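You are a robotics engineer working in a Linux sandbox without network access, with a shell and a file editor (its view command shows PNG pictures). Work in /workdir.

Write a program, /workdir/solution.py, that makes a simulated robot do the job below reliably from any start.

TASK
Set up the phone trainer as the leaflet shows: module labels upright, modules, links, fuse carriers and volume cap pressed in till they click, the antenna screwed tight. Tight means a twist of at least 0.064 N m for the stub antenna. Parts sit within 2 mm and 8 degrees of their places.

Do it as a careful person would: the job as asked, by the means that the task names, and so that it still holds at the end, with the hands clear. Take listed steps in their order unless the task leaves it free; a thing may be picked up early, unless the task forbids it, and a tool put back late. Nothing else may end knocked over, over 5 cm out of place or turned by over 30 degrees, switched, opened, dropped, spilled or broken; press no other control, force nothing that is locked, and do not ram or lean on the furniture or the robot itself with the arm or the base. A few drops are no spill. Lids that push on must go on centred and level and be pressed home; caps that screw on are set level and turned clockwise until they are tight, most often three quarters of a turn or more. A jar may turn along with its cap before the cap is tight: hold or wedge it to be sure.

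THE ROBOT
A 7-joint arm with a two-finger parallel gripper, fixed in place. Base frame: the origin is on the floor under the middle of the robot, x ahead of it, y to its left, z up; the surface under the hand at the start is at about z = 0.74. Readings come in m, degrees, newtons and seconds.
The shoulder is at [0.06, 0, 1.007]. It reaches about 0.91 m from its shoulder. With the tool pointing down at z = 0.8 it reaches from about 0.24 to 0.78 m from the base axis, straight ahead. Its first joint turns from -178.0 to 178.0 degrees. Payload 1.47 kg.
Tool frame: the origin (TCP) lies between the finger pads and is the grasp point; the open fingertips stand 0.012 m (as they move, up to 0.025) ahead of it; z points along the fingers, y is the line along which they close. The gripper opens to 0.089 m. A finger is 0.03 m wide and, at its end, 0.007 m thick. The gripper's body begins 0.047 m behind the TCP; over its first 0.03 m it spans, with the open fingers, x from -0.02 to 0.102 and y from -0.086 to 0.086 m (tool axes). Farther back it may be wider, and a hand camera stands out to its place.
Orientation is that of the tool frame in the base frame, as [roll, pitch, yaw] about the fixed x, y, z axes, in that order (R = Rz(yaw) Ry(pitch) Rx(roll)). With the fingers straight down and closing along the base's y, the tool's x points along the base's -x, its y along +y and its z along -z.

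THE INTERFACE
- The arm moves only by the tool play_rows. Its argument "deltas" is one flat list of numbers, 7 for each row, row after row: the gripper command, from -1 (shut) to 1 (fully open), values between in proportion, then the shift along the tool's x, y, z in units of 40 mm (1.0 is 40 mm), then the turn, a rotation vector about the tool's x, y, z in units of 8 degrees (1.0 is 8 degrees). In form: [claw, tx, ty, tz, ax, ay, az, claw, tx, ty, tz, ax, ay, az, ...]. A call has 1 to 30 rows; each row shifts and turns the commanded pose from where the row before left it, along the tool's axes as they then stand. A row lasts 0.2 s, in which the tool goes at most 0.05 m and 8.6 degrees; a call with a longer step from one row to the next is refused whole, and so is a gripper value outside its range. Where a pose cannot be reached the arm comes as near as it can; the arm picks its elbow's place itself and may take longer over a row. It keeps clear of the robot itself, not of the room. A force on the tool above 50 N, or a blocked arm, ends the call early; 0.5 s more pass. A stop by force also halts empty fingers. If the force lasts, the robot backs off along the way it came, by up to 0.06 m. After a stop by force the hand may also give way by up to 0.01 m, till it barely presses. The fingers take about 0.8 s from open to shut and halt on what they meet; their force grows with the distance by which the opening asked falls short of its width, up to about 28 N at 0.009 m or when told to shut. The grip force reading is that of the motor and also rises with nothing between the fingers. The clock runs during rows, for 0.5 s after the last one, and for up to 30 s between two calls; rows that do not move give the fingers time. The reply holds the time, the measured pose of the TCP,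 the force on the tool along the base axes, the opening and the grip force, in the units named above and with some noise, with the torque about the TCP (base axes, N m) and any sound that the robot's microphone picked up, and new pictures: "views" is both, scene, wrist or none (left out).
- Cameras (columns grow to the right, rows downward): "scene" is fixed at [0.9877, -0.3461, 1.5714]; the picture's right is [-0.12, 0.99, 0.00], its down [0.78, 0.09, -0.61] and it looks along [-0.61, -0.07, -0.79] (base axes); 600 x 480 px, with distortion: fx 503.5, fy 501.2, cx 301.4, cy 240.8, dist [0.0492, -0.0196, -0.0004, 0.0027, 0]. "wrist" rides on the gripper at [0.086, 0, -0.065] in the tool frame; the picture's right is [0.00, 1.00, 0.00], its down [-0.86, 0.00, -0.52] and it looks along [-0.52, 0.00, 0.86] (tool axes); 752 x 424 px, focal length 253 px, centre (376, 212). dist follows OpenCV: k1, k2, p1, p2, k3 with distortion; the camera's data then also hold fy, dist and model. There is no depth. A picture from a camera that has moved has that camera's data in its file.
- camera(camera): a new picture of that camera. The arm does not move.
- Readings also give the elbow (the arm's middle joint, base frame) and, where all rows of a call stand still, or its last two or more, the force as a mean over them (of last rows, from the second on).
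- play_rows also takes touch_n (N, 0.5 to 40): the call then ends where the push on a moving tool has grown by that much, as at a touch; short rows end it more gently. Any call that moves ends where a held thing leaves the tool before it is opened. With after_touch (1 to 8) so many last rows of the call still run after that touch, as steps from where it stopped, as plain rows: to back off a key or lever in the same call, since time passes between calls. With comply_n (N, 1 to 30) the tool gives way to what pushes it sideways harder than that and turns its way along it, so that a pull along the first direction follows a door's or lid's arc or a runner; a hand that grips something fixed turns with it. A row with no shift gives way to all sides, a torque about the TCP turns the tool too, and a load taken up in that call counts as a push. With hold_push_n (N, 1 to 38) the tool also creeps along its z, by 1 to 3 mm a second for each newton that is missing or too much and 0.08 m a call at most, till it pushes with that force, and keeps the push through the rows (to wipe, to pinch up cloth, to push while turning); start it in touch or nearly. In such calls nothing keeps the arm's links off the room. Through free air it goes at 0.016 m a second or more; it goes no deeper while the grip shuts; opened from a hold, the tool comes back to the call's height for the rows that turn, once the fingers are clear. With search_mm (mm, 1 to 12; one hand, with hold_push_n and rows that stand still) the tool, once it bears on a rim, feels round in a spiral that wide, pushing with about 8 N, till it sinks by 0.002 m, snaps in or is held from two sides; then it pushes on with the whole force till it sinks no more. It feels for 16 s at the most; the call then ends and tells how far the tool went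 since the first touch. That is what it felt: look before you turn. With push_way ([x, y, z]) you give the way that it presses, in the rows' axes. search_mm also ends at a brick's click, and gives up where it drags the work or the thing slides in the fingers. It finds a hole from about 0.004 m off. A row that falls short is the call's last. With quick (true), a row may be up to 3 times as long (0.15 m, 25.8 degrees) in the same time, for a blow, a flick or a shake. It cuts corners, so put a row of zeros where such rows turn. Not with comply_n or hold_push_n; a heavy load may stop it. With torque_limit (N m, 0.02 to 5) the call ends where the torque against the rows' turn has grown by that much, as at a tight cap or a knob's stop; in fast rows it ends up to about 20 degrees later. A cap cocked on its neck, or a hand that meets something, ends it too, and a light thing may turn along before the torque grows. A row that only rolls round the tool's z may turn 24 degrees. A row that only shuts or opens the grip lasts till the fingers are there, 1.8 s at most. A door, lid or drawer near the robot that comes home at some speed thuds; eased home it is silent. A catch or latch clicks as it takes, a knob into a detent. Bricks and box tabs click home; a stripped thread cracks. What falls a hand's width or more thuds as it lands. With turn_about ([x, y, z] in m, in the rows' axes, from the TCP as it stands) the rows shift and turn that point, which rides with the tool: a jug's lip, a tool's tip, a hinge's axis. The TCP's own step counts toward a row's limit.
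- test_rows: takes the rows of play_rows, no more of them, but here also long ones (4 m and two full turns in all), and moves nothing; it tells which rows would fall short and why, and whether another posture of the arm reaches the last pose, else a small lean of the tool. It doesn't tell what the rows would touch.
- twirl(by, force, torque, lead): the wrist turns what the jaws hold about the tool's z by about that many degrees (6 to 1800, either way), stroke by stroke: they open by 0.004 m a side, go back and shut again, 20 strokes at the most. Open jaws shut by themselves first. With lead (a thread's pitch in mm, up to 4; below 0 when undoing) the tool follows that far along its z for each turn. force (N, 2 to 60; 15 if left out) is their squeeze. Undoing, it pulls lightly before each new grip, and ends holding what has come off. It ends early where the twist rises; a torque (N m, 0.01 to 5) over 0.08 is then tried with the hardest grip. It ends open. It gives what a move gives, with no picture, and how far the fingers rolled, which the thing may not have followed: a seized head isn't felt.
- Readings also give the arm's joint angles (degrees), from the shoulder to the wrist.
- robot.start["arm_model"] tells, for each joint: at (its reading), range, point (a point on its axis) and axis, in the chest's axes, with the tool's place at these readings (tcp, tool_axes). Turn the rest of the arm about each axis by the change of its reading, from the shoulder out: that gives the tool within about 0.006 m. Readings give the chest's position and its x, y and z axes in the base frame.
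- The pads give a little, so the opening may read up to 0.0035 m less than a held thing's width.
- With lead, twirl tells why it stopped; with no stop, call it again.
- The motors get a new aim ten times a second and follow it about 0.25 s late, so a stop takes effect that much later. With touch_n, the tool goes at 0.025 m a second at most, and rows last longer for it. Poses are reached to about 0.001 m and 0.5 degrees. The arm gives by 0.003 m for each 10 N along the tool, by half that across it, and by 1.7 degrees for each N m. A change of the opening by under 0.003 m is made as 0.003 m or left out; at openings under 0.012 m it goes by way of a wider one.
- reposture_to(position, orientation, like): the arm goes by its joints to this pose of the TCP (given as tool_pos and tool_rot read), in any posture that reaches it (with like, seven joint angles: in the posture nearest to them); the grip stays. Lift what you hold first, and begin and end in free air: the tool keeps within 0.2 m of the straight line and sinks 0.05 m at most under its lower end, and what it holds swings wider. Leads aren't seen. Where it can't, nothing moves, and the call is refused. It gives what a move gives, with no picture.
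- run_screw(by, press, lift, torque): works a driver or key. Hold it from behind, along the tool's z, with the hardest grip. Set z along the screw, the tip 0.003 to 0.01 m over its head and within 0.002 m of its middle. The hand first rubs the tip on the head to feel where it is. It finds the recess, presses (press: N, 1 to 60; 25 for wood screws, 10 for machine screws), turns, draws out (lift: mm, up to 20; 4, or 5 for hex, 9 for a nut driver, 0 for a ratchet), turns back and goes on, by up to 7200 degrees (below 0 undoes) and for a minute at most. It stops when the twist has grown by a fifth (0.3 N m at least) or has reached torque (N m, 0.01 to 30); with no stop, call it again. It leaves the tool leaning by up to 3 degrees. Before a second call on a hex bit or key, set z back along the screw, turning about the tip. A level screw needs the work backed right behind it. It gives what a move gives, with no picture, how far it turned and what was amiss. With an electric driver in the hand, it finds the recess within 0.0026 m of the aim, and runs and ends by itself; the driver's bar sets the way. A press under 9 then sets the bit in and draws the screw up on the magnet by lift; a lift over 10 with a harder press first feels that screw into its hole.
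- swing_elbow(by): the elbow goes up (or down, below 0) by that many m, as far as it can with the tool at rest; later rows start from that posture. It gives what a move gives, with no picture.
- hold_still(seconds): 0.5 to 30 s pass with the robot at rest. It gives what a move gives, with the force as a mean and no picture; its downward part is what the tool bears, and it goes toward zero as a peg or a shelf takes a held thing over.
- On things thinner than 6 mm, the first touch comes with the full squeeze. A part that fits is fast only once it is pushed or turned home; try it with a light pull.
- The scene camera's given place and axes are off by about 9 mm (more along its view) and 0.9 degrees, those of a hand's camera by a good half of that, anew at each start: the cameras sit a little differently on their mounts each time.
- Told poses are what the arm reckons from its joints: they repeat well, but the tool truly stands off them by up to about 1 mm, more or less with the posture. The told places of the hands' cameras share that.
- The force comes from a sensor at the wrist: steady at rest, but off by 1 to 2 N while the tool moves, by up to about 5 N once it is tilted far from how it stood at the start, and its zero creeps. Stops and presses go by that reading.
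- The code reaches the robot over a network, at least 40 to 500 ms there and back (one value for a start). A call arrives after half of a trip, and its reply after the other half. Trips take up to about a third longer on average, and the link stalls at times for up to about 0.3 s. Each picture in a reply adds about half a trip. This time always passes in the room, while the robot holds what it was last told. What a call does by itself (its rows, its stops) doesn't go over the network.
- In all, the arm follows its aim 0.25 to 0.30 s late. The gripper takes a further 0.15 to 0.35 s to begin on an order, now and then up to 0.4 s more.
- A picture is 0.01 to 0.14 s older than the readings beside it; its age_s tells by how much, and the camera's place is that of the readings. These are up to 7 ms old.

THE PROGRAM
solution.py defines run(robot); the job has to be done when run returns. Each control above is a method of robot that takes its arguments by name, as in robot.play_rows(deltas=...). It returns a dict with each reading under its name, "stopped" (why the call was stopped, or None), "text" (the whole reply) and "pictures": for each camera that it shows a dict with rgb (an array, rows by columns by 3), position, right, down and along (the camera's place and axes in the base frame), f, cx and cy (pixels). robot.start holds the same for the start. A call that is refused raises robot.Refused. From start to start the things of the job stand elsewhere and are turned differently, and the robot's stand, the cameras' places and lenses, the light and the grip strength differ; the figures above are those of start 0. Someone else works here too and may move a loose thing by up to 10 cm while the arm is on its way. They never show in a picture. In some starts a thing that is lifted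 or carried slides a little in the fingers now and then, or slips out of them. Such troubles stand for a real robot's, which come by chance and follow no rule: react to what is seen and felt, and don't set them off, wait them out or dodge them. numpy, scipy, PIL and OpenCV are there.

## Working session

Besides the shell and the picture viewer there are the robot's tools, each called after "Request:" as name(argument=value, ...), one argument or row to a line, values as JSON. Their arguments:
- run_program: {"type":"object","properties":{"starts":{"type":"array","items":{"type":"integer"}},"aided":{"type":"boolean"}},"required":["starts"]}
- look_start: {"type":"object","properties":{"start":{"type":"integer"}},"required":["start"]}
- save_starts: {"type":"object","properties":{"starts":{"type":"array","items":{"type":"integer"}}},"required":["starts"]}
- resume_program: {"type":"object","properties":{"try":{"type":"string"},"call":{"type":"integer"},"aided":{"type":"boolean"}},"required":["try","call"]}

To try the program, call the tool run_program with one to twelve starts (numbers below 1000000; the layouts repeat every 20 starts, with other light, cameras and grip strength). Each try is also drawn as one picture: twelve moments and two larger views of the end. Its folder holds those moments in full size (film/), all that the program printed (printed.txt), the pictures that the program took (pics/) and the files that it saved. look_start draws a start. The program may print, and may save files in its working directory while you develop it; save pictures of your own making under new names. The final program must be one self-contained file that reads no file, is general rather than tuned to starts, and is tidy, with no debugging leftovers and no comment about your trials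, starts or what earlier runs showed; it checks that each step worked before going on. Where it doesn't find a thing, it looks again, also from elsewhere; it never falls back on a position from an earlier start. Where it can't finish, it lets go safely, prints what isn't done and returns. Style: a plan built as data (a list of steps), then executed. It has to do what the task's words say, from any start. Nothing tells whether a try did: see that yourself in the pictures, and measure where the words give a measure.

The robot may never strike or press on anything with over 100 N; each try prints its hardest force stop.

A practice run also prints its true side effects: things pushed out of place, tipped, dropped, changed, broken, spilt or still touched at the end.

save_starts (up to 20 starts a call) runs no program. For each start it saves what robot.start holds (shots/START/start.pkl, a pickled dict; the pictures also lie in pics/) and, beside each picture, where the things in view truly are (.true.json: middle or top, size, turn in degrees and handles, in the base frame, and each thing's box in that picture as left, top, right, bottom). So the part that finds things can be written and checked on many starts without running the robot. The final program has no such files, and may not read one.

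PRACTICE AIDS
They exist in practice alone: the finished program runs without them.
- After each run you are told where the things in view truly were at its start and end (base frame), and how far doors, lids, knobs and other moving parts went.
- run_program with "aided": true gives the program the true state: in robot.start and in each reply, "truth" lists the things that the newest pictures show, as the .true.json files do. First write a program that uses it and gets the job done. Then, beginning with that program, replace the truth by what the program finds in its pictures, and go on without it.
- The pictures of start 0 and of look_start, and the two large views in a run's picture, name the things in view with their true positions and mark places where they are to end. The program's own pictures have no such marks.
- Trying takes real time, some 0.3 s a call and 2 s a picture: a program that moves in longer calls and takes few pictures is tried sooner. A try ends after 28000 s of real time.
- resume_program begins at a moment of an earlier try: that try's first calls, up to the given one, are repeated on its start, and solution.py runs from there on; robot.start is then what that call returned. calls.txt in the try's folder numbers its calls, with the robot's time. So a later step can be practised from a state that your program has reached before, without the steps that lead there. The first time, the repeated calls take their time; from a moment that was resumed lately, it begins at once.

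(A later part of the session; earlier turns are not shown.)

View /workdir/dev/a.png

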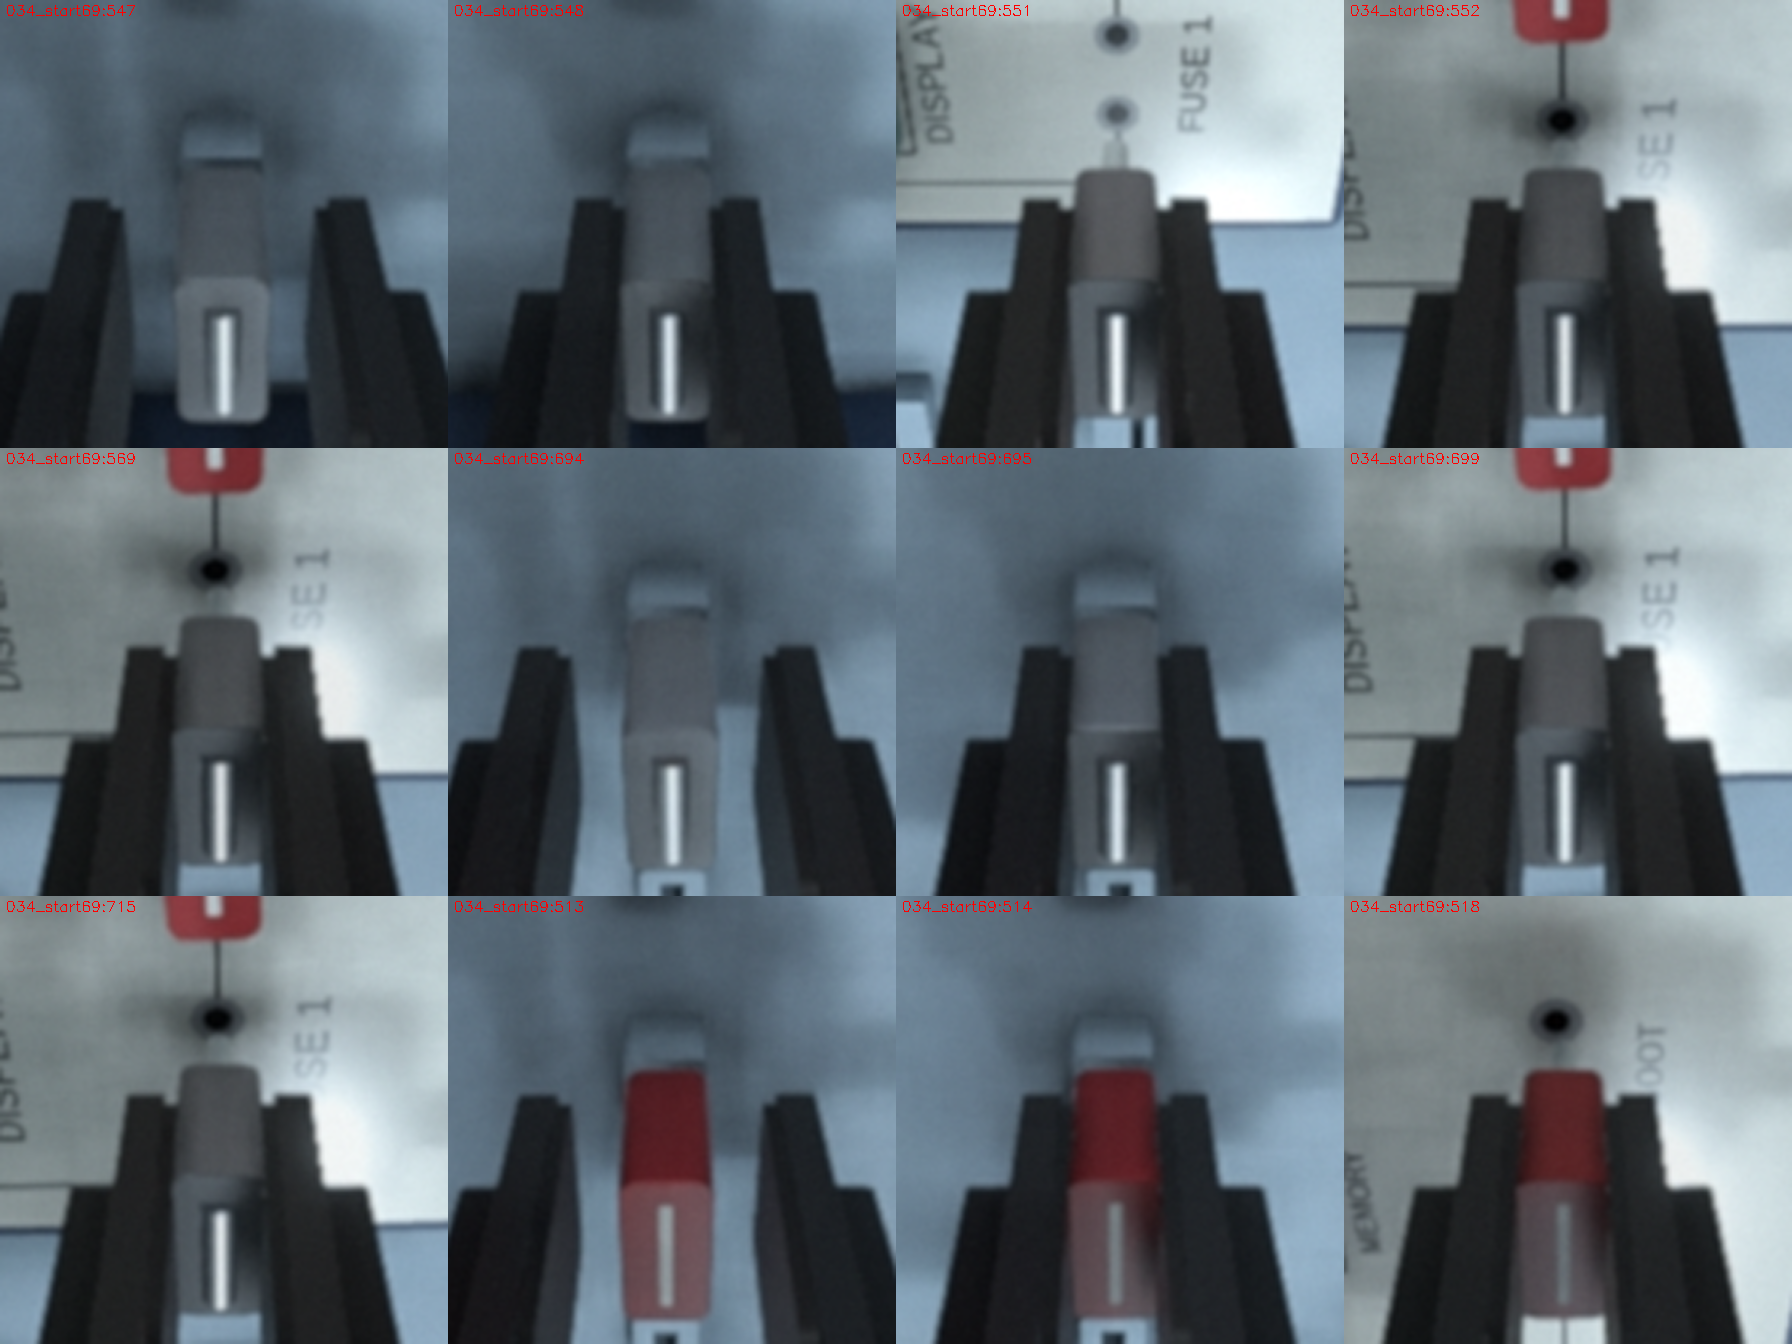

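```bash
cd /workdir && cat build.sh final.sh src/z_dev.py; cat src/g_bench.py; for s in 61 65 66; do echo == $s; cat runs/034_start$s/printed.txt; done
```

```text
#!/bin/bash
# usage: build.sh [run call]
cd /workdir; cat src/[a-z]_*.py > solution.py
if [ -n "$1" ]; then sed -i "s/^RESUME = None/RESUME = ('$1', $2, ${3:-0})/" solution.py; fi
python -m py_compile solution.py && wc -l solution.py
#!/bin/bash
cd /workdir
python - <<'P'
import glob, re
parts = [open(f).read().strip("\n") for f in sorted(glob.glob("src/[a-y]_*.py"))]
text = "\n\n\n".join(parts) + "\n"
text = "".join(l for l in text.splitlines(True) if not re.match(r"\s*note\(", l))
open("solution.py", "w").write(text)
P
python -m py_compile solution.py && wc -l solution.py


np.set_printoptions(suppress=True, precision=2, linewidth=200)
import builtins, time
NOTES = open('notes.txt', 'w')
def log(*a): builtins.print(*a, file=NOTES, flush=True)
def print(*a): builtins.print(*a); log(*a)
def note(*a): log("   .", *a)
class Logged:
    def __init__(s, robot): s.r = robot; s.start = robot.start; s.Refused = robot.Refused; s.n = 0; s.log = []; s.deadline = 1e99
    def __getattr__(s, name):
        def call(**k):
            if time.time() > s.deadline: log("FAILED by time"); raise SystemExit
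            r = getattr(s.r, name)(**k); s.n += 1
            extra = [l for l in r['text'].split('\n') if not l.startswith(('clock', 'tool_', 'force', 'mean force', 'moment', 'grip_w', 'finger_f', 'joint', 'elbow', 'chest', 'stops so far'))]
            extra = ['TOUCH' if 'changed by as much' in l else l for l in extra]
            s.log.append((name, k, {a: b for a, b in r.items() if a != 'pictures'}, list(r.get('pictures', {}))))
            if 'tool_pos' in r:
                B = np.array([[.7071, .7071, 0], [-.7071, .7071, 0], [0, 0, 1]])
                log('#%d %s t%.0f' % (s.n, name[:4], r['clock']), (B @ (np.array(r['tool_pos']) - (.414, -.484, .774)) * 1e3).round(1), 'F', (B @ r.get('mean force', r['force'])).round(1), 'w', r['grip_width'], 'J', np.round(r['joint angles']).astype(int), *[a for a in k if a in ('touch_n', 'search_mm')], *r.get('pictures', {}), *extra)
            return r
        return call
run_plain = run
RESUME = None
DROPS = [.4] * 8 + [.5] * 8 + [.7, .7, 1, 1]
PENDING = {}
def arm_drop(f, step):
    k = PLAN.index(step); rng = np.random.default_rng([k, int(abs(f.bench.mount[:3, 3].sum()) * 1e8)])
    PENDING.clear()
    if rng.random() < DROPS[k]: PENDING.update(mode=rng.choice(4, p=(.35, .45, .15, .05)), rng=rng)
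def provoke(f, step):
    hand, arm, bench, rng, mode = f.hand, f.arm, f.bench, PENDING['rng'], PENDING.pop('mode')
    tool = hand.tool_for(bench.seat(step)); way = np.zeros(3)
    if mode == 1:
        way = (tool[:3, 3] - arm.pose[:3, 3]) * (1, 1, 0)
        hand.hover(pose_of(tool[:3, :3], tool[:3, 3] - rng.uniform(.3, 1) * way)); way = unit(way) * .08
    if mode >= 2: hand.hover(tool)
    if mode == 3: hand.approach(bench.seat(step))
    arm.opening = arm.width + .012
    arm.move(shift(*(way + np.r_[rng.normal(0, .005, 2), 0])) @ arm.pose, step=rng.uniform(.02, .04), still=3)
    arm.move(raised(arm.pose, .02)); arm.set_opening(0.0)
    note("DROP", mode, apply(inverse(bench.panel), arm.pose[:3, 3]) * 1e3)
    raise Trouble("dropped on purpose")
insert_plain = Fitter.insert
def insert_dev(s, step):
    if 'mode' in PENDING: provoke(s, step)
    return insert_plain(s, step)
Fitter.insert = insert_dev
def run(robot):
    import pickle, traceback
    robot = Logged(robot); states = {}
    plain = lambda p: (p.kind, p.colour, p.pose, p.support, p.seen_close)
    complete, open_up = Fitter.complete, Bench.open_up
    def logged_complete(s, step):
        b = s.bench
        if b.mounted.get(step): return True
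        note("=====", robot.n, tuple(step))
        states[robot.n] = dict(mount=b.mount, white=b.white, panel=b.panel, leaflet=b.leaflet, loose=[plain(p) for p in b.loose], nests=list(b.nests), mounted={tuple(k): v for k, v in b.mounted.items()}, opening=s.arm.opening)
        if DROPS: arm_drop(s, step); robot.deadline = time.time() + 1500
        if RESUME and len(states) == 1 and RESUME[2]:
            PENDING.clear(); p = min([p for p in b.loose if (p.kind, p.colour) == (step.kind, step.colour)], key=lambda p: distance(p.pose, b.panel)); b.loose.remove(p)
            if p.model.foot: b.nests.append((p.kind, p.pose))
            s.hand.astray = s.arm.pose[:3, 3]; s.arm.opening = s.arm.width
        ok = complete(s, step)
        if not ok: print("FAILED", step)
        return ok
    def resumed(b):
        S = pickle.load(open('/workdir/runs/%s/states.pkl' % RESUME[0], 'rb')); d = S[max(k for k in S if k <= RESUME[1])]
        b.mount, b.white, b.panel, b.leaflet, b.nests, b.arm.opening = d['mount'], d['white'], d['panel'], d['leaflet'], d['nests'], d['opening']
        b.mounted = {Step(*k): v for k, v in d['mounted'].items()}
        for p in d['loose']: b.loose.append(Part(*p[:4])); b.loose[-1].seen_close = p[4]
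        b.place_leaflet(b.leaflet)
    Fitter.complete = logged_complete
    if RESUME: Bench.open_up = resumed
    try: run_plain(robot)
    finally:
        Fitter.complete, Bench.open_up = complete, open_up
        pickle.dump(robot.log, open('log.pkl', 'wb')); pickle.dump(states, open('states.pkl', 'wb'))
# ---------------------------------------------------------------- the bench

def hand_pose(x, y, z, yaw, lean):
    """The tool pointing down.

    At yaw 0 it closes along y, with the camera toward x; lean tips the hand away from the camera.
    """
    return level((x, y, z), yaw) @ turn("x", 180) @ turn("y", lean)


FIRST_LOOKS = [hand_pose(0, 0.04, 0.16, -90, 15), hand_pose(0, 0.03, 0.22, -90, 20), hand_pose(0.03, 0, 0.2, 0, 20)]
CALIBRATION_LOOKS = [hand_pose(0, -0.03, 0.086, -90, 25), hand_pose(0, 0.05, 0.086, -90, -15),
                     hand_pose(-0.03, 0, 0.106, 180, 0), hand_pose(0.03, 0, 0.086, 0, 25)]
SURVEYS = [
    [hand_pose(0.33, 0.02, 0.10, 0, 0), hand_pose(-0.32, 0.078, 0.15, -90, 20)],
    [hand_pose(-0.27, 0.03, 0.11, 0, 5), hand_pose(0.29, 0.095, 0.15, -90, 20)],
    [hand_pose(0.42, 0.1, 0.13, -90, 20), hand_pose(0.22, -0.04, 0.13, -90, 25), hand_pose(0, -0.04, 0.13, -90, 25),
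     hand_pose(-0.22, -0.02, 0.13, -90, 25), hand_pose(-0.42, 0.14, 0.13, -90, 20)],
]
SWEEP = [(0, 0), (0.27, 0), (-0.3, 0), (0.14, -0.1), (-0.14, -0.1), (0.42, 0.1), (-0.42, 0.1)]
FREE_SPOTS = [(0.41, 0.07), (0.41, 0.0), (-0.21, 0.0), (-0.21, 0.08)]
NO_LOAD = np.zeros((0, 3))


class Bench:
    """What is known of the panel, the leaflet and the parts, and the looking that keeps it so."""

    def __init__(self, robot):
        self.robot, self.arm = robot, Arm(robot)
        self.mount, self.white, self.panel, self.leaflet = np.eye(4), np.full(3, 200.0), None, None
        self.loose, self.nests, self.mounted = [], [], {}

    def seat(self, step, panel=None):
        """The pose in which a step's part is to end."""
        return (self.panel if panel is None else panel) @ shift(*step.place, KINDS[step.kind].seat)

    def standing(self):
        return self.loose + [Part(step.kind, step.colour, self.seat(step)) for step in self.mounted]

    def add_loose(self, part):
        """Notes a part that stands upright again, in a nest or on the mat."""
        part.seen_close = True
        self.loose.append(part)
        self.nests = [(kind, nest) for kind, nest in self.nests if distance(nest, part.pose) > 0.01]

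    def free_spots(self):
        """Frames on the mat at which nothing stands."""
        obstacles = self.obstacles()
        spots = apply(self.panel, np.c_[FREE_SPOTS, np.zeros(len(FREE_SPOTS))])
        return [self.ground(spot) for spot in spots if np.linalg.norm((obstacles - spot)[:, :2], axis=1).min() > 0.035]

    def stands_for(self, kind):
        """The free poses in which a kind of part can stand upright, the nearest to the panel first."""
        model = KINDS[kind]
        if not model.foot:
            return [spot @ turn("z", yaw) for spot in self.free_spots() for yaw in range(0, 360, 45)]
        nests = [nest for other, nest in self.nests if KINDS[other].sides[1] >= model.sides[1]]
        nests.sort(key=lambda nest: distance(nest, self.panel))
        return [nest @ turn("z", half) for nest in nests for half in (0, 180)]

    def stands_firm(self, part):
        """Whether a part stands upright on the mat; one with pins needs a nest for that, if any is known."""
        nested = [distance(stand, part.pose) < 0.006 for stand in self.stands_for(part.kind) if part.model.foot]
        on_mat = abs(part.points[:, 2].min() - self.ground(part.middle)[2, 3]) < 0.003
        return tilt_of(part.pose) < 5 and on_mat and (any(nested) or not nested)

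    def floor(self):
        """The height above which the hand and its load pass over everything but the leaflet."""
        return max([self.panel[2, 3] + 0.024] + [part.points[:, 2].max() for part in self.standing()]) + 0.012

    def bodies(self):
        """The known things that a part cannot lie in, as (hull, pose)."""
        nests = [(NEST_BODIES[kind], pose) for kind, pose in self.nests]
        return [(PANEL_BODY, self.panel), *nests, *(body for part in self.standing() for body in part.blockers())]

    def obstacles(self, but=None):
        """Points on the edges of everything that stands up from the panel and the mat."""
        parts = [part for part in self.standing() if part is not but]
        nests = self.nests + [(part.kind, part.pose) for part in self.loose if part is not but and part.model.foot]
        return np.vstack([apply(self.panel, PANEL_RIM), *(part.points for part in parts),
                          *(apply(pose, NEST_BODIES[kind].points) for kind, pose in nests)])

    def go(self, goal, *then, load=NO_LOAD):
        """Travels to a pose, in a posture that also suits the poses that are to follow."""
        chain = self.arm.chain
        posture, room = chain.posture(*then, goal)
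        if room < LEAST_ROOM:
            raise Trouble("a place is out of the arm's reach")
        posture = chain.solve(goal, posture)
        self.arm.travel(goal, posture, self.floor(), load)

    def view(self, but=None):
        """The hand camera's view, with the fingers and the known things as what may hide others."""
        view = View(self.arm.snapshot(), self.mount, self.white)
        view.blockers = [(box(*limits), self.arm.pose) for limits in finger_boxes(self.arm.width)]
        view.blockers += [(PANEL_BODY, self.panel), (LEAFLET_BODY, self.leaflet)]
        view.blockers += [blocker for part in self.standing() if part is not but for blocker in part.blockers()]
        return view

    def open_up(self):
        """Finds the panel and the leaflet, calibrates the hand camera and looks for the parts."""
        self.find_furniture()
        rough = self.panel
        if not any(self.calibrate_camera(rough, FIRST_LOOKS[first:]) for first in range(len(FIRST_LOOKS))):
            raise Trouble("the hand camera cannot be calibrated")
        self.place_leaflet(self.panel @ inverse(rough) @ self.leaflet)
        for looks in SURVEYS[:2]:
            if sum(not part.doubtful for part in self.loose) < len(PLAN):
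                self.survey(looks)

    def calibrate_camera(self, rough, first_looks):
        """Measures the panel, the hand camera's mount and the colour of white together. True if they fit."""
        self.panel = rough
        self.panel, view = self.look_for_panel(first_looks, np.arange(-0.049, 0.05, 0.007))
        views = [view]
        for look in CALIBRATION_LOOKS:
            self.go(self.panel @ look)
            views.append(self.view())
        sightings = [find_sockets(view, self.panel, 0.025) for view in views]
        if sum(len(points) >= 12 for points, _ in sightings) < 4:
            return False
        mount, panel, miss = calibrate(views, sightings, self.panel)
        note("calibrated", six_of(mount) * 1e3, panel[:3, 3] * 1e3, yaw_of(panel), miss, [len(p) for p, _ in sightings])
        if miss > 0.3:
            return False
        face = views[0].colours(views[0].project(apply(panel, SOCKETS + (0, 0.01, 0))))
        self.mount, self.panel, self.white = mount, panel, np.median(face, 0) / PANEL_TINT
        return True

    def find_furniture(self):
        """The panel and the leaflet, roughly, from the scene camera; the hand rises out of the way between looks."""
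        picture = self.robot.start["pictures"]["scene"]
        for _ in range(3):
            view = View(picture)
            panel = find_panel(view, view.on_plane(view.centre, TABLE_HEIGHT), 0.6, [TABLE_HEIGHT + PANEL_HEIGHT])
            for half_turn in (0, 180) if panel is not None else ():
                self.panel = panel @ turn("z", half_turn)
                leaflet = find_leaflet(view, self.panel)
                if leaflet is not None:
                    return self.place_leaflet(leaflet)
            self.arm.move(raised(self.arm.pose, 0.08))
            picture = self.robot.camera(camera="scene")["pictures"]["scene"]
        raise Trouble("the panel and its leaflet are not in sight")

    def place_leaflet(self, pose):
        xs, ys = (np.linspace(-size / 2, size / 2, count) for size, count in zip(LEAFLET_FACE, (36, 14)))
        self.leaflet, self.arm.chain.obstacle = pose, apply(pose, [(x, y, 0) for x in xs for y in ys])

    def look_for_panel(self, looks, heights, load=NO_LOAD):
        """Looks at the whole panel from above; gives its pose and the view in which it was found."""
        for look in looks:
            self.go(self.panel @ look, load=load)
            view = self.view()
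            view.blockers = view.blockers[:6]
            found = find_panel(view, self.panel[:3, 3], 0.14, self.panel[2, 3] + heights)
            if found is not None:
                return min((found, found @ turn("z", 180)), key=lambda pose: angle(pose, self.panel)), view
        raise Trouble("the hand camera does not find the panel")

    def check_panel(self, load):
        """Finds the panel anew; if it has been moved, so has all that stands on its mat."""
        found, _ = self.look_for_panel(FIRST_LOOKS, np.zeros(1), load)
        found[2, 3] = self.panel[2, 3]
        note("checked", six_of(inverse(self.panel) @ found) * 1e3)
        if distance(found, self.panel) > 0.002 or angle(found, self.panel) > 0.7:
            moved, self.panel = found @ inverse(self.panel), found
            self.nests = [(kind, moved @ nest) for kind, nest in self.nests]
            for part in self.loose:
                part.pose = moved @ part.pose

    def track_panel(self, view):
        """The panel's pose as this view shows it, or None if it is no longer where it was."""
        view.blockers = [blocker for blocker in view.blockers if blocker[0] is not PANEL_BODY]
        anchors = find_sockets(view, self.panel, 0.002)
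        spread = (0.002, 0.002, 0.0007, 0.15, 0.15, 0.5)
        panel, support = fit_shape([view], PANEL, self.panel, spread, (4, 2, 1.5), anchors=anchors)
        note("panel", six_of(inverse(self.panel) @ panel) * 1e3, round(support, 2), len(anchors[0]))
        if support < 0.45 and view.sees(apply(self.panel, PANEL.marks[0][0])).sum() > 12 and len(anchors[0]) < 8:
            return None
        self.panel = level((*panel[:2, 3], self.panel[2, 3]), yaw_of(panel))
        return panel

    def ground(self, position):
        """A frame on the mat, turned like the panel."""
        return level((*position[:2], self.panel[2, 3] - PANEL_HEIGHT), yaw_of(self.panel))

    def survey(self, looks):
        """Looks for loose parts from some poses and notes those that are new."""
        for look in looks:
            try:
                self.go(self.panel @ look)
            except Trouble:
                continue
            known, self.loose = self.loose, []
            view = self.view()
            middle = view.on_plane(view.centre, self.panel[2, 3])
            found = find_parts(view, self.ground(middle), (0.22, 0.2))
            for part in sorted(known + found, key=lambda part: (part.doubtful, -part.trust)):
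                clear = PANEL_BODY.gap(apply(inverse(self.panel), part.pose[:3, 3])) > 0.01
                spacing = 0.045 if part.doubtful else 0.03 if part.model.foot else 0.015
                if clear and part.plausible and all(distance(part.pose, other.pose) > spacing for other in self.loose):
                    self.loose.append(part)
            note("survey", *(f"{p.colour} {p.kind[:4]} {(inverse(self.panel) @ p.pose)[:2, 3] * 1e3} {p.support:.2f};" for p in self.loose))

    def views_of(self, point):
        """Views of a place on the panel or the mat, from three of the sides that the hand can take."""
        inward = unit((self.arm.chain.shoulder - point) * (1, 1, 0))
        height, views = self.floor() - self.panel[2, 3] + 0.05, []
        for back, yaw in itertools.product((0, 0.05, 0.1), (-90, 0, 180, 90, -45, -135)):
            x, y, _ = apply(inverse(self.panel), point + back * inward)
            if len(views) < 3:
                with contextlib.suppress(Trouble):
                    self.go(self.panel @ hand_pose(x, y, height, yaw, 12))
                    views.append(self.view())
        return views

    def find_fallen(self, kind, colour, near):
        """Looks for a part that may lie any way, first round a place and then everywhere."""
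        sweep = apply(self.panel, np.c_[SWEEP, np.zeros(len(SWEEP))])
        self.arm.set_opening(MAX_OPENING)
        for place in [near, *sorted(sweep, key=lambda place: np.linalg.norm(place - near))]:
            search = Search(self.views_of(place), kind, colour, self.panel, self.bodies())
            for part in search.round(place, thorough=place is near)[:2]:
                if np.linalg.norm((part.middle - place)[:2]) > 0.03 or part.certainty < SURE:
                    closer = Search(self.views_of(part.middle), kind, colour, self.panel, self.bodies())
                    part = closer.at(part.middle) or part
                if part.certainty > LIKELY:
                    note("found", part.support, part.propped, (inverse(self.panel) @ part.pose)[:3, 3] * 1e3, part.pose[2, :3])
                    return part
        raise Trouble("it is not to be found")
== 61
The red module: it met something on the way down.
The grey fuse carrier: it does not go in.
== 65
The black antenna: it does not go over its stud.
== 66
The grey fuse carrier: it does not go in.
```

```bash
cd /workdir && sed -i 's/^DROPS = .*/DROPS = None/' src/z_dev.py && ./build.sh && grep -n "^DROPS" solution.py
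```

```text
1988 solution.py
1935:DROPS = None
```

Request:
run_program(
  starts=[69,66],
)

```text
start 69: the program ran to its end; ended at 1317 s after 607 calls; force stops 0; side effects: none; picture: runs/035_start69/film.png
truly, at the start (base frame, m): phone trainer panel middle [0.414, -0.484, 0.764], turned 45.0 degrees; orange charger module middle [0.214, -0.67, 0.762], turned 45.0 degrees; green battery module middle [0.067, -0.704, 0.762], turned 45.0 degrees; red power module middle [0.226, -0.771, 0.762], turned 45.0 degrees; blue processor module middle [0.158, -0.613, 0.762], turned 45.0 degrees; teal display module middle [0.169, -0.715, 0.762], turned 45.0 degrees; yellow audio module middle [0.271, -0.726, 0.762], turned 45.0 degrees; purple memory module middle [0.112, -0.658, 0.762], turned 45.0 degrees; white radio module middle [0.124, -0.76, 0.762], turned 45.0 degrees; black bridging link middle [0.486, -0.25, 0.761], turned 45.0 degrees; black bridging link middle [0.571, -0.165, 0.761], turned 45.0 degrees; black bridging link middle [0.572, -0.251, 0.761], turned 45.0 degrees; black bridging link middle [0.614, -0.209, 0.761], turned 45.0 degrees; black bridging link middle [0.573, -0.337, 0.761], turned 45.0 degrees; black bridging link middle [0.66, -0.339, 0.761], turned 45.0 degrees; red bridging link middle [0.528, -0.207, 0.761], turned 45.0 degrees
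truly, at the end (base frame, m): phone trainer panel middle [0.414, -0.484, 0.764], turned 45.0 degrees; orange charger module middle [0.281, -0.529, 0.78], turned 45.0 degrees; green battery module middle [0.34, -0.47, 0.781], turned 45.0 degrees; red power module middle [0.4, -0.411, 0.781], turned 45.0 degrees; blue processor module middle [0.459, -0.351, 0.78], turned 45.0 degrees; teal display module middle [0.325, -0.573, 0.781], turned 45.0 degrees; yellow audio module middle [0.384, -0.514, 0.781], turned 45.0 degrees; purple memory module middle [0.444, -0.454, 0.781], turned 45.0 degrees; white radio module middle [0.503, -0.395, 0.781], turned 45.0 degrees; black bridging link middle [0.37, -0.44, 0.78], turned 45.0 degrees; black bridging link middle [0.473, -0.425, 0.78], turned 45.0 degrees; black bridging link middle [0.429, -0.381, 0.78], turned 44.0 degrees; black bridging link middle [0.414, -0.484, 0.78], turned 45.0 degrees; black bridging link middle [0.311, -0.5, 0.78], turned 46.0 degrees; black bridging link middle [0.354, -0.544, 0.78], turned 45.0 degrees; red bridging link middle [0.511, -0.477, 0.78], turned 44.0 degrees
The purple module: it does not go in.

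start 66: the program ran to its end; ended at 1247 s after 620 calls; force stops 1, the hardest at 50 N; side effects: none; picture: runs/035_start66/film.png
truly, at the start (base frame, m): phone trainer panel middle [0.422, -0.496, 0.764], turned 44.0 degrees; orange charger module middle [0.221, -0.679, 0.762], turned 44.0 degrees; green battery module middle [0.074, -0.712, 0.762], turned 44.0 degrees; red power module middle [0.232, -0.781, 0.762], turned 44.0 degrees; blue processor module middle [0.165, -0.622, 0.762], turned 44.0 degrees; teal display module middle [0.176, -0.724, 0.762], turned 44.0 degrees; yellow audio module middle [0.277, -0.736, 0.762], turned 44.0 degrees; purple memory module middle [0.12, -0.667, 0.762], turned 44.0 degrees; white radio module middle [0.13, -0.769, 0.762], turned 44.0 degrees; black bridging link middle [0.497, -0.262, 0.761], turned 44.0 degrees; black bridging link middle [0.582, -0.178, 0.761], turned 44.0 degrees; black bridging link middle [0.583, -0.264, 0.761], turned 44.0 degrees; black bridging link middle [0.626, -0.222, 0.761], turned 44.0 degrees; black bridging link middle [0.584, -0.35, 0.761], turned 44.0 degrees; black bridging link middle [0.67, -0.353, 0.761], turned 44.0 degrees; red bridging link middle [0.54, -0.22, 0.761], turned 44.0 degrees
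truly, at the end (base frame, m): phone trainer panel middle [0.422, -0.496, 0.764], turned 44.0 degrees; orange charger module middle [0.289, -0.54, 0.781], turned 44.0 degrees; green battery module middle [0.349, -0.481, 0.781], turned 44.0 degrees; red power module middle [0.409, -0.422, 0.781], turned 44.0 degrees; blue processor module middle [0.469, -0.363, 0.78], turned 44.0 degrees; teal display module middle [0.333, -0.584, 0.78], turned 44.0 degrees; yellow audio module middle [0.392, -0.525, 0.781], turned 44.0 degrees; purple memory module middle [0.453, -0.466, 0.781], turned 44.0 degrees; white radio module middle [0.512, -0.407, 0.781], turned 44.0 degrees; black bridging link middle [0.379, -0.451, 0.78], turned 44.0 degrees; black bridging link middle [0.482, -0.437, 0.78], turned 45.0 degrees; black bridging link middle [0.439, -0.393, 0.78], turned 44.0 degrees; black bridging link middle [0.422, -0.496, 0.78], turned 45.0 degrees; black bridging link middle [0.319, -0.51, 0.78], turned 44.0 degrees; black bridging link middle [0.362, -0.555, 0.78], turned 44.0 degrees; red bridging link middle [0.52, -0.489, 0.78], turned 45.0 degrees
```

```bash
cd /workdir && cp /tmp/solution_034.py solution.py; grep -E "=====|inserted|searched|home|pressed|^The" runs/035_start69/notes.txt | cut -c1-110 | awk '/=====/{printf "\n%s %s %s %s %s: ",$3,$5,$6,$7,$8; next} {printf "%s;",$0}' | tr -s ' '
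```

```text
18 'module', 'orange', (-0.126, 0.062),: . inserted [-0.54 -0.39 10.13 3.12 -0.18 3.09]; . searched [ -0.11 -0.21 6.04 -10.86 5.05 9.99]; . home module False [ -0.11 -0.21 6.04 -10.86 5.05 9.99]; . pressed True [-0.06 -1.2 0.43];
48 'module', 'green', (-0.042, 0.062),: . inserted [-0.52 -0.21 8.33 -7.08 0.57 6.98]; . home module False [-0.73 -0.2 3.94 -8.82 0.56 6.98]; . pressed True [-1.53 0.69 0.33];
76 'module', 'red', (0.042, 0.062),: . inserted [-0.18 0.47 7.66 -4.85 -2.4 -2.7 ]; . inserted [-0.54 0.77 10.24 0.69 1.55 -0.6 ]; . searched [ -1.08 1.64 6.01 -83.29 -38.1 6.59]; . home module False [ -1.08 1.64 6.01 -83.29 -38.1 6.59]; . pressed True [-1.72 -1.11 0.23];
131 'module', 'blue', (0.126, 0.062),: . inserted [-0.49 -0.26 10.13 2.11 1.52 -0.19]; . searched [ -1.39 -0.08 5.54 -17.08 -12.45 1.61]; . home module False [ -1.39 -0.08 5.54 -17.08 -12.45 1.61]; . pressed True [-1.63 -0.23 0.73];
160 'module', 'teal', (-0.126, 0.0),: . inserted [-0.21 -0.25 9.79 2.5 -1.14 2.16]; . searched [ 0.01 -0.33 5.41 -2.74 -1.12 3.9 ]; . home module False [ 0.01 -0.33 5.41 -2.74 -1.12 3.9 ]; . pressed True [-1.62 -0.79 0.33];
190 'module', 'yellow', (-0.042, 0.0),: . inserted [-0.03 -0.17 5.86 0.26 0.34 0.78]; . home module True [ 0.22 -0.04 0.29 -6.71 3.65 1.35];
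208 'module', 'purple', (0.042, 0.0),: . inserted [-0.21 0.76 9.7 6.65 1.56 -0.75]; . searched [ -1.07 1.09 8.81 -24.72 -5.61 8.06];The purple module: it does not go in.; . inserted [-0.22 0.12 9.73 -0.39 1.36 -0.53]; . home module False [-0.22 0.35 4.53 -2.14 1.36 -0.53]; . pressed True [-1.12 -0.03 0.33];
253 'module', 'white', (0.126, 0.0),: . inserted [ 0.39 -0.31 10.2 2.85 3.54 2.18]; . searched [ -0.64 -0.37 5.92 -12.83 -2.54 -8.27]; . home module False [ -0.64 -0.37 5.92 -12.83 -2.54 -8.27]; . pressed True [-2.46 -0. 0.43];
289 'link', 'black', (-0.084, 0.062),: . inserted [-0.37 -0.33 0.97 -2.02 -0.25 3.34]; . home link False [-0.51 -0.33 0.87 -2.02 -0.25 3.34]; . pressed True [ 0.68 -0.34 0.53];
318 'link', 'black', (0.0, 0.062),: . inserted [-1.08 -0.38 1.47 0.96 3.67 -0.09]; . home link False [-0.91 0.02 1.35 -4.07 -1.59 -0.49]; . pressed True [-0.24 -0.57 0.53];
346 'link', 'black', (0.084, 0.062),: . inserted [-0.56 -0.12 10.32 -3.1 -2.81 -1.39]; . home link True [-0.93 0.23 0.22 -1.38 -4.58 -1.41];
365 'link', 'black', (-0.084, 0.0),: . inserted [-0.47 -0.44 1.16 2.06 -5.82 0.56]; . home link False [-0.59 0.09 0.96 -1.44 -4.1 0.58]; . pressed True [-0.06 -0.16 0.63];
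395 'link', 'black', (0.0, 0.0),: . inserted [-0.4 -0.24 1.5 4.17 -1.64 -2.63]; . home link False [-0.66 -0.28 1.5 0.66 0.07 -4.36]; . pressed True [ 0.32 -0.88 0.53];
425 'link', 'black', (0.084, 0.0),: . inserted [ 0.06 -0.54 1.46 -5.93 1.2 0.7 ]; . home link True [-0.32 -0.59 -0.04 -7.69 4.68 0.73];
442 'link', 'red', (-0.076, -0.064),: . inserted [-0.2 0.2 1.32 0.93 1.46 -6.69]; . home link True [-0.57 0.19 -0.08 -4.26 -0.41 -6.75];
460 'link', 'red', (0.074, -0.064),: . inserted [-0.66 0.16 9.13 0.28 2.36 0.01]; . home link False [-0.72 0.31 1.13 -1.47 2.39 0.01]; . pressed True [-0.14 -0.14 0.53];
493 'fuse carrier', 'grey', (-0.126,: . inserted [-0.71 0.17 10.25 0.19 -1.16 0.96]; . searched [ -0.94 1.07 5.91 -53.92 -2.55 5.69]; . home fuse carrier False [ -0.94 1.07 5.91 -53.92 -2.55 5.69]; . pressed True [ 1.11 -0.44 0.43];
525 'fuse carrier', 'grey', (0.024,: . inserted [-0.83 0.08 10.51 -1.7 -0.96 1.03]; . home fuse carrier False [-1.22 0.45 4.31 -3.39 2.55 2.77]; . pressed True [ 0.35 -1.69 0.83];
557 'volume cap', 'black', (0.13,: . inserted [-0.28 -0.72 1.51 -1.35 0.31 -5.75]; . home volume cap False [-0.21 -0.09 1.41 -1.35 0.31 -5.75]; . pressed True [ 0.19 -0.93 2.13];
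587 'antenna', 'black', (0.146, 0.096),: . inserted [ 0.19 -0.85 3.86 -5.7 1.06 0.73];
```

```bash
cd /workdir && grep -E "=====|inserted|searched|home|pressed|^The" runs/035_start66/notes.txt | cut -c1-110 | awk '/=====/{printf "\n%s %s %s %s %s: ",$3,$5,$6,$7,$8; next} {printf "%s;",$0}' | tr -s ' '
```

```text
22 'module', 'orange', (-0.126, 0.062),: . inserted [-0.14 0.07 10.63 4.5 5.34 -0.68]; . home module False [0.02 0.09 4.13 2.77 7.12 2.8 ]; . pressed True [-0.67 -1.14 0.21];
53 'module', 'green', (-0.042, 0.062),: . inserted [-0.71 -0.32 7.03 5.43 -1.71 0.43]; . home module False [-0.67 -0.48 4.14 0.19 1.72 -0.15]; . pressed True [-1.47 -0.45 0.21];
81 'module', 'red', (0.042, 0.062),: . inserted [-0.43 -1.29 7.48 -2.8 -1.39 4.52]; . home module False [-0.32 -1.22 6.58 -2.81 2.1 2.8 ]; . pressed True [-0.87 -0.21 0.11];
130 'module', 'blue', (0.126, 0.062),: . inserted [ 0.09 -0.27 10.41 0.67 1.39 3.38]; . searched [ -0.64 0.32 6.23 -55.29 -13.89 3.88]; . home module False [ -0.64 0.32 6.23 -55.29 -13.89 3.88]; . pressed True [-1.56 0.44 0.21];
159 'module', 'teal', (-0.126, 0.0),: . inserted [ 0.06 -0.5 6.32 1.32 -0.89 0.3 ]; . home module False [-0.14 -0.52 5.34 -3.92 0.8 -0.14]; . pressed True [-1.32 -0.54 0.21];
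190 'module', 'yellow', (-0.042, 0.0),: . inserted [ 0.49 0.02 10.05 -3.14 -0.24 0.46]; . home module False [-0.3 -0.03 4.77 -6.63 -0.24 -1.28]; . pressed True [-1.68 -1.06 0.01];
224 'module', 'purple', (0.042, 0.0),: . inserted [-0.01 -0.68 11.13 4.35 -6.33 -0.27]; . home module False [-0.5 0.31 6.13 -6.13 -4.58 -1.99]; . pressed True [-1.34 -0.28 0.01];
257 'module', 'white', (0.126, 0.0),: . inserted [-0.37 -0.06 9. -5.89 6.64 -6.66]; . home module False [ 0.25 -0.03 3.34 -9.39 9.48 -5.19]; . pressed True [-1.54 0.19 0.21];
293 'link', 'black', (-0.084, 0.062),: . inserted [-0.18 -0.11 1.5 -3.5 -0.12 2.94]; . home link False [-0.15 0.19 1.6 1.69 3.44 1.16]; . pressed True [-0.29 -0.94 0.21];
321 'link', 'black', (0.0, 0.062),: . inserted [ 0.36 0.54 9.78 -0.14 0.11 0.75]; . home link False [ 0.35 -0.02 1.38 -0.14 0.11 0.75]; . pressed True [ 0.04 -0.06 0.41];
350 'link', 'black', (0.084, 0.062),: . inserted [ 0.13 -0.09 1.46 3.33 3.24 1.15]; . home link False [ 0.13 -0.05 1.46 -0.16 3.2 1.16]; . pressed True [-0.06 0.14 0.21];
378 'link', 'black', (-0.084, 0.0),: . inserted [-0.13 0.04 9.12 2.09 3.69 1.54]; . home link False [0.35 0.77 1.32 0.37 3.69 1.24]; . pressed True [ 0.23 -1.69 0.21];
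412 'link', 'black', (0.0, 0.0),: . inserted [ 0.06 -0.44 10.41 -1.42 0.88 7.11]; . home link False [-0.51 0.13 1.61 -1.42 0.88 5.36]; . pressed True [-0.43 -0.39 0.31];
443 'link', 'black', (0.084, 0.0),: . inserted [-0.69 -0.05 1.28 -5.27 1.03 0.14]; . home link False [-0.56 0.12 1.28 -6.98 -0.75 0.15]; . pressed True [ 0.29 -0.42 0.41];
471 'link', 'red', (-0.076, -0.064),: . inserted [-0.5 -0.04 2.02 3.45 -5.2 2.96]; . home link True [-0.61 -0.26 0.62 -3.53 -1.72 4.72];
488 'link', 'red', (0.074, -0.064),: . inserted [-0.37 0.17 1.93 0.3 -2.53 -1.16]; . home link True [-0.64 0.13 0.33 -3.2 -0.81 -1.11];
506 'fuse carrier', 'grey', (-0.126,: . inserted [-0.59 0.42 9.59 -0.25 -0.28 -2.14]; . home fuse carrier False [-0.22 0.53 5.11 -3.64 3.2 -3. ]; . pressed True [ 0.51 -2.31 0.51];
540 'fuse carrier', 'grey', (0.024,: . inserted [-0.3 0.12 10.36 -4.97 -1.01 1.33]; . home fuse carrier False [-0.07 0.08 6.36 -1.48 0.74 -0.42]; . pressed True [ 0.37 -0.94 0.41];
570 'volume cap', 'black', (0.13,: . inserted [ 0.36 -0.28 1.02 -0.41 -2.47 1.19]; . home volume cap False [ 0.36 -0.11 0.84 -3.9 -2.45 1.19]; . pressed True [-0.35 0.56 2.31];
601 'antenna', 'black', (0.146, 0.096),: . inserted [ 0.36 -0.18 3.92 2.34 -1.14 7.76];
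```

```bash
cd /workdir && awk '/^#21[0-9] |^#22[0-4] /,0' runs/035_start69/notes.txt | head -24 | sed 's/J \[[^]]*\]//' | cut -c1-330; echo; awk '/^#49[6-9] /,0' runs/035_start69/notes.txt | head -32 | sed 's/J \[[^]]*\]//' | cut -c1-330
```

```text
#210 play t462 [-337.1   89.9   61.6] F [-0.1 -0.2 -0. ] w 0.0499  wrist
   . sight purple module [-0.09  0.23 -0.27] 0.85 purple module [-0.13  0.23 -0.31] 0.85
#211 play t465 [-336.1   90.3    9.8] F [-0.1 -0.5  0.2] w 0.0499  touch_n wrist
   . around (array([ 0.16,  0.1 , -0.02]), np.float64(0.7205295446663639)) [-0.26 -0.77  0.18]
#212 play t468 [-335.9   90.5   10. ] F [-0.1 -0.3  0.2] w 0.036  wrist
   . gripped [ 0.04  0.22  0.02  2.2  -0.84 -2.2 ] [-335.93   90.33  -18.38] [ 0.15  0.73 27.55]
#213 play t470 [-336.7   90.2   77.7] F [ 0.  -0.3 -0.2] w 0.036 
#214 repo t472 [40.3  0.3 78.3] F [-0.1 -0.2  0. ] w 0.036 
#215 play t474 [42.5  0.1 78.1] F [-0.1 -0.3 -0.1] w 0.036  wrist
   . held [ 0.01 -0.06 -0.02] 0.64 or [ -0.2   -1.3    0.92 -41.77  -0.12  -0.42] 0.68 0.036
   . panel [ 0.15  0.43  0.06  1.65 -0.61 -0.6 ] 0.74 20
#216 play t478 [41.4 -0.1 46.9] F [-0.1 -0.3 -0.4] w 0.036  touch_n wrist
   . held [ 0.02 -0.31 -0.26] 0.59 or [-0.02 -1.03  0.31 -9.16  0.81 -1.01] 0.63 0.036
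   . panel [ 0.05 -0.42 -0.12  0.61 -0.84  0.69] 0.81 14
#217 play t480 [41.9  0.4 38. ] F [-0.3  0.   1. ] w 0.036  touch_n TOUCH
   . inserted [-0.21  0.76  9.7   6.65  1.56 -0.75]
#218 play t482 [41.9  0.4 37.5] F [-0.3  0.2  3.5] w 0.036 
#219 play t483 [41.7  0.6 36.9] F [-0.9  1.7  6.7] w 0.036 
#220 play t485 [41.8  0.6 36.3] F [ 0.  -0.6  8.6] w 0.036 
#221 play t487 [41.6  0.5 37.2] F [-0.  -0.5  2.2] w 0.036 
#222 play t495 [40.8  1.6 37.1] F [-0.9  0.9  7.2] w 0.036  search_mm the tool went since the first touch: [-0.0014, 0.0004, 0.0001] stopped in row 5: it sank and bears again, or is held from two sides; the commanded pose is now the measured one
   . searched [ -1.07   1.09   8.81 -24.72  -5.61   8.06]
The purple module: it does not go in.
#223 play t496 [40.8  1.6 37.1] F [-0.  -1.2  2.5] w 0.036 

#496 play t1033 [216.   53.1  13.1] F [-0.4 -0.8  0.5] w 0.026  touch_n wrist
   . around (array([-0.76, -0.05,  0.07]), np.float64(0.6732351453199973)) [-0.4  -0.14 -0.34]
#497 play t1035 [215.9  53.   13.2] F [-0.4 -0.8  0.5] w 0.0121  wrist
   . gripped [-0.09 -0.16 -0.    0.81  0.62  4.48] [215.67  53.5  -17.89] [-0.38  0.23 30.26]
#498 play t1037 [216.3  52.7  80.5] F [-0.6 -0.4  0.3] w 0.0121 
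#499 repo t1039 [-126.4  -64.    80.6] F [-0.4 -0.7  0.2] w 0.0121 
#500 play t1040 [-125.9  -64.3   80.9] F [-0.3 -0.7  0.6] w 0.0121  wrist
   . held [-0.04  0.25 -0.49] 0.81 or [  0.36   0.27  -0.22  -0.59 -12.29   0.36] 0.82 0.0121
   . panel [-0.38  0.13  0.33 -1.22 -0.02  0.66] 0.99 3
#501 play t1044 [-126.4  -63.6   49.5] F [-0.3 -0.6  0.7] w 0.0121  touch_n wrist
   . held [ 0.01  0.03 -0.42] 0.78 or [  0.39   0.03  -0.23  -0.01 -14.63   0.5 ] 0.81 0.0121
   . panel [ 0.15 -0.2   0.16  0.53  0.23  0.43] 1.0 2
#502 play t1046 [-127.   -64.1   41.5] F [-0.6 -0.1  1.5] w 0.0121  touch_n TOUCH
   . inserted [-0.71  0.17 10.25  0.19 -1.16  0.96]
#503 play t1048 [-126.7  -63.9   41. ] F [-1.7 -0.9  3.5] w 0.0121 
#504 play t1049 [-126.6  -64.1   40. ] F [-0.4  0.4  7. ] w 0.0121 
#505 play t1051 [-126.6  -63.9   39.6] F [-1.1 -0.3  9.2] w 0.0121 
#506 play t1052 [-126.6  -63.6   38.8] F [-0.9 -0.4 11.1] w 0.0121 
#507 play t1054 [-126.6  -64.1   39.4] F [-1.1 -0.5  3.3] w 0.0121 
#508 play t1062 [-127.3  -61.5   37.1] F [-1.2  0.3  8.2] w 0.0121  search_mm the tool went since the first touch: [-0.0024, 0.0014, -0.0026] stopped in row 5: it sank and bears again, or is held from two sides; the commanded pose is now the measured one
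   . searched [ -0.94   1.07   5.91 -53.92  -2.55   5.69]
   . home fuse carrier False [ -0.94   1.07   5.91 -53.92  -2.55   5.69]
#509 play t1064 [-127.3  -61.5   37.2] F [-0.2 -0.7  0.8] w 0.026 
#510 play t1065 [-127.6  -61.6   65.5] F [-0.6 -0.6  0.4] w 0.026 
#511 play t1067 [-125.9  -65.3   77. ] F [-0.5 -0.8  0.7] w 0.026 
#512 play t1069 [-126.5  -63.6   64.5] F [-0.4 -0.6  0.7] w 0.0 
#513 play t1070 [-127.   -64.8   52.2] F [ 0.2 -0.5  1.3] w 0.0  touch_n TOUCH
#514 play t1072 [-127.1  -64.8   52.2] F [ 0.4 -1.1  3.9] w 0.0 
#515 play t1074 [-127.   -64.9   52.1] F [-0.2 -1.2  7.2] w 0.0 
#516 play t1075 [-126.9  -65.    51.9] F [-0.1 -1.6 10.3] w 0.0 
#517 play t1077 [-126.7  -65.1   51.8] F [-0.9 -1.7 13.1] w 0.0 
#518 play t1078 [-126.4  -64.8   51.3] F [-0.9 -1.7 15.8] w 0.0 
```

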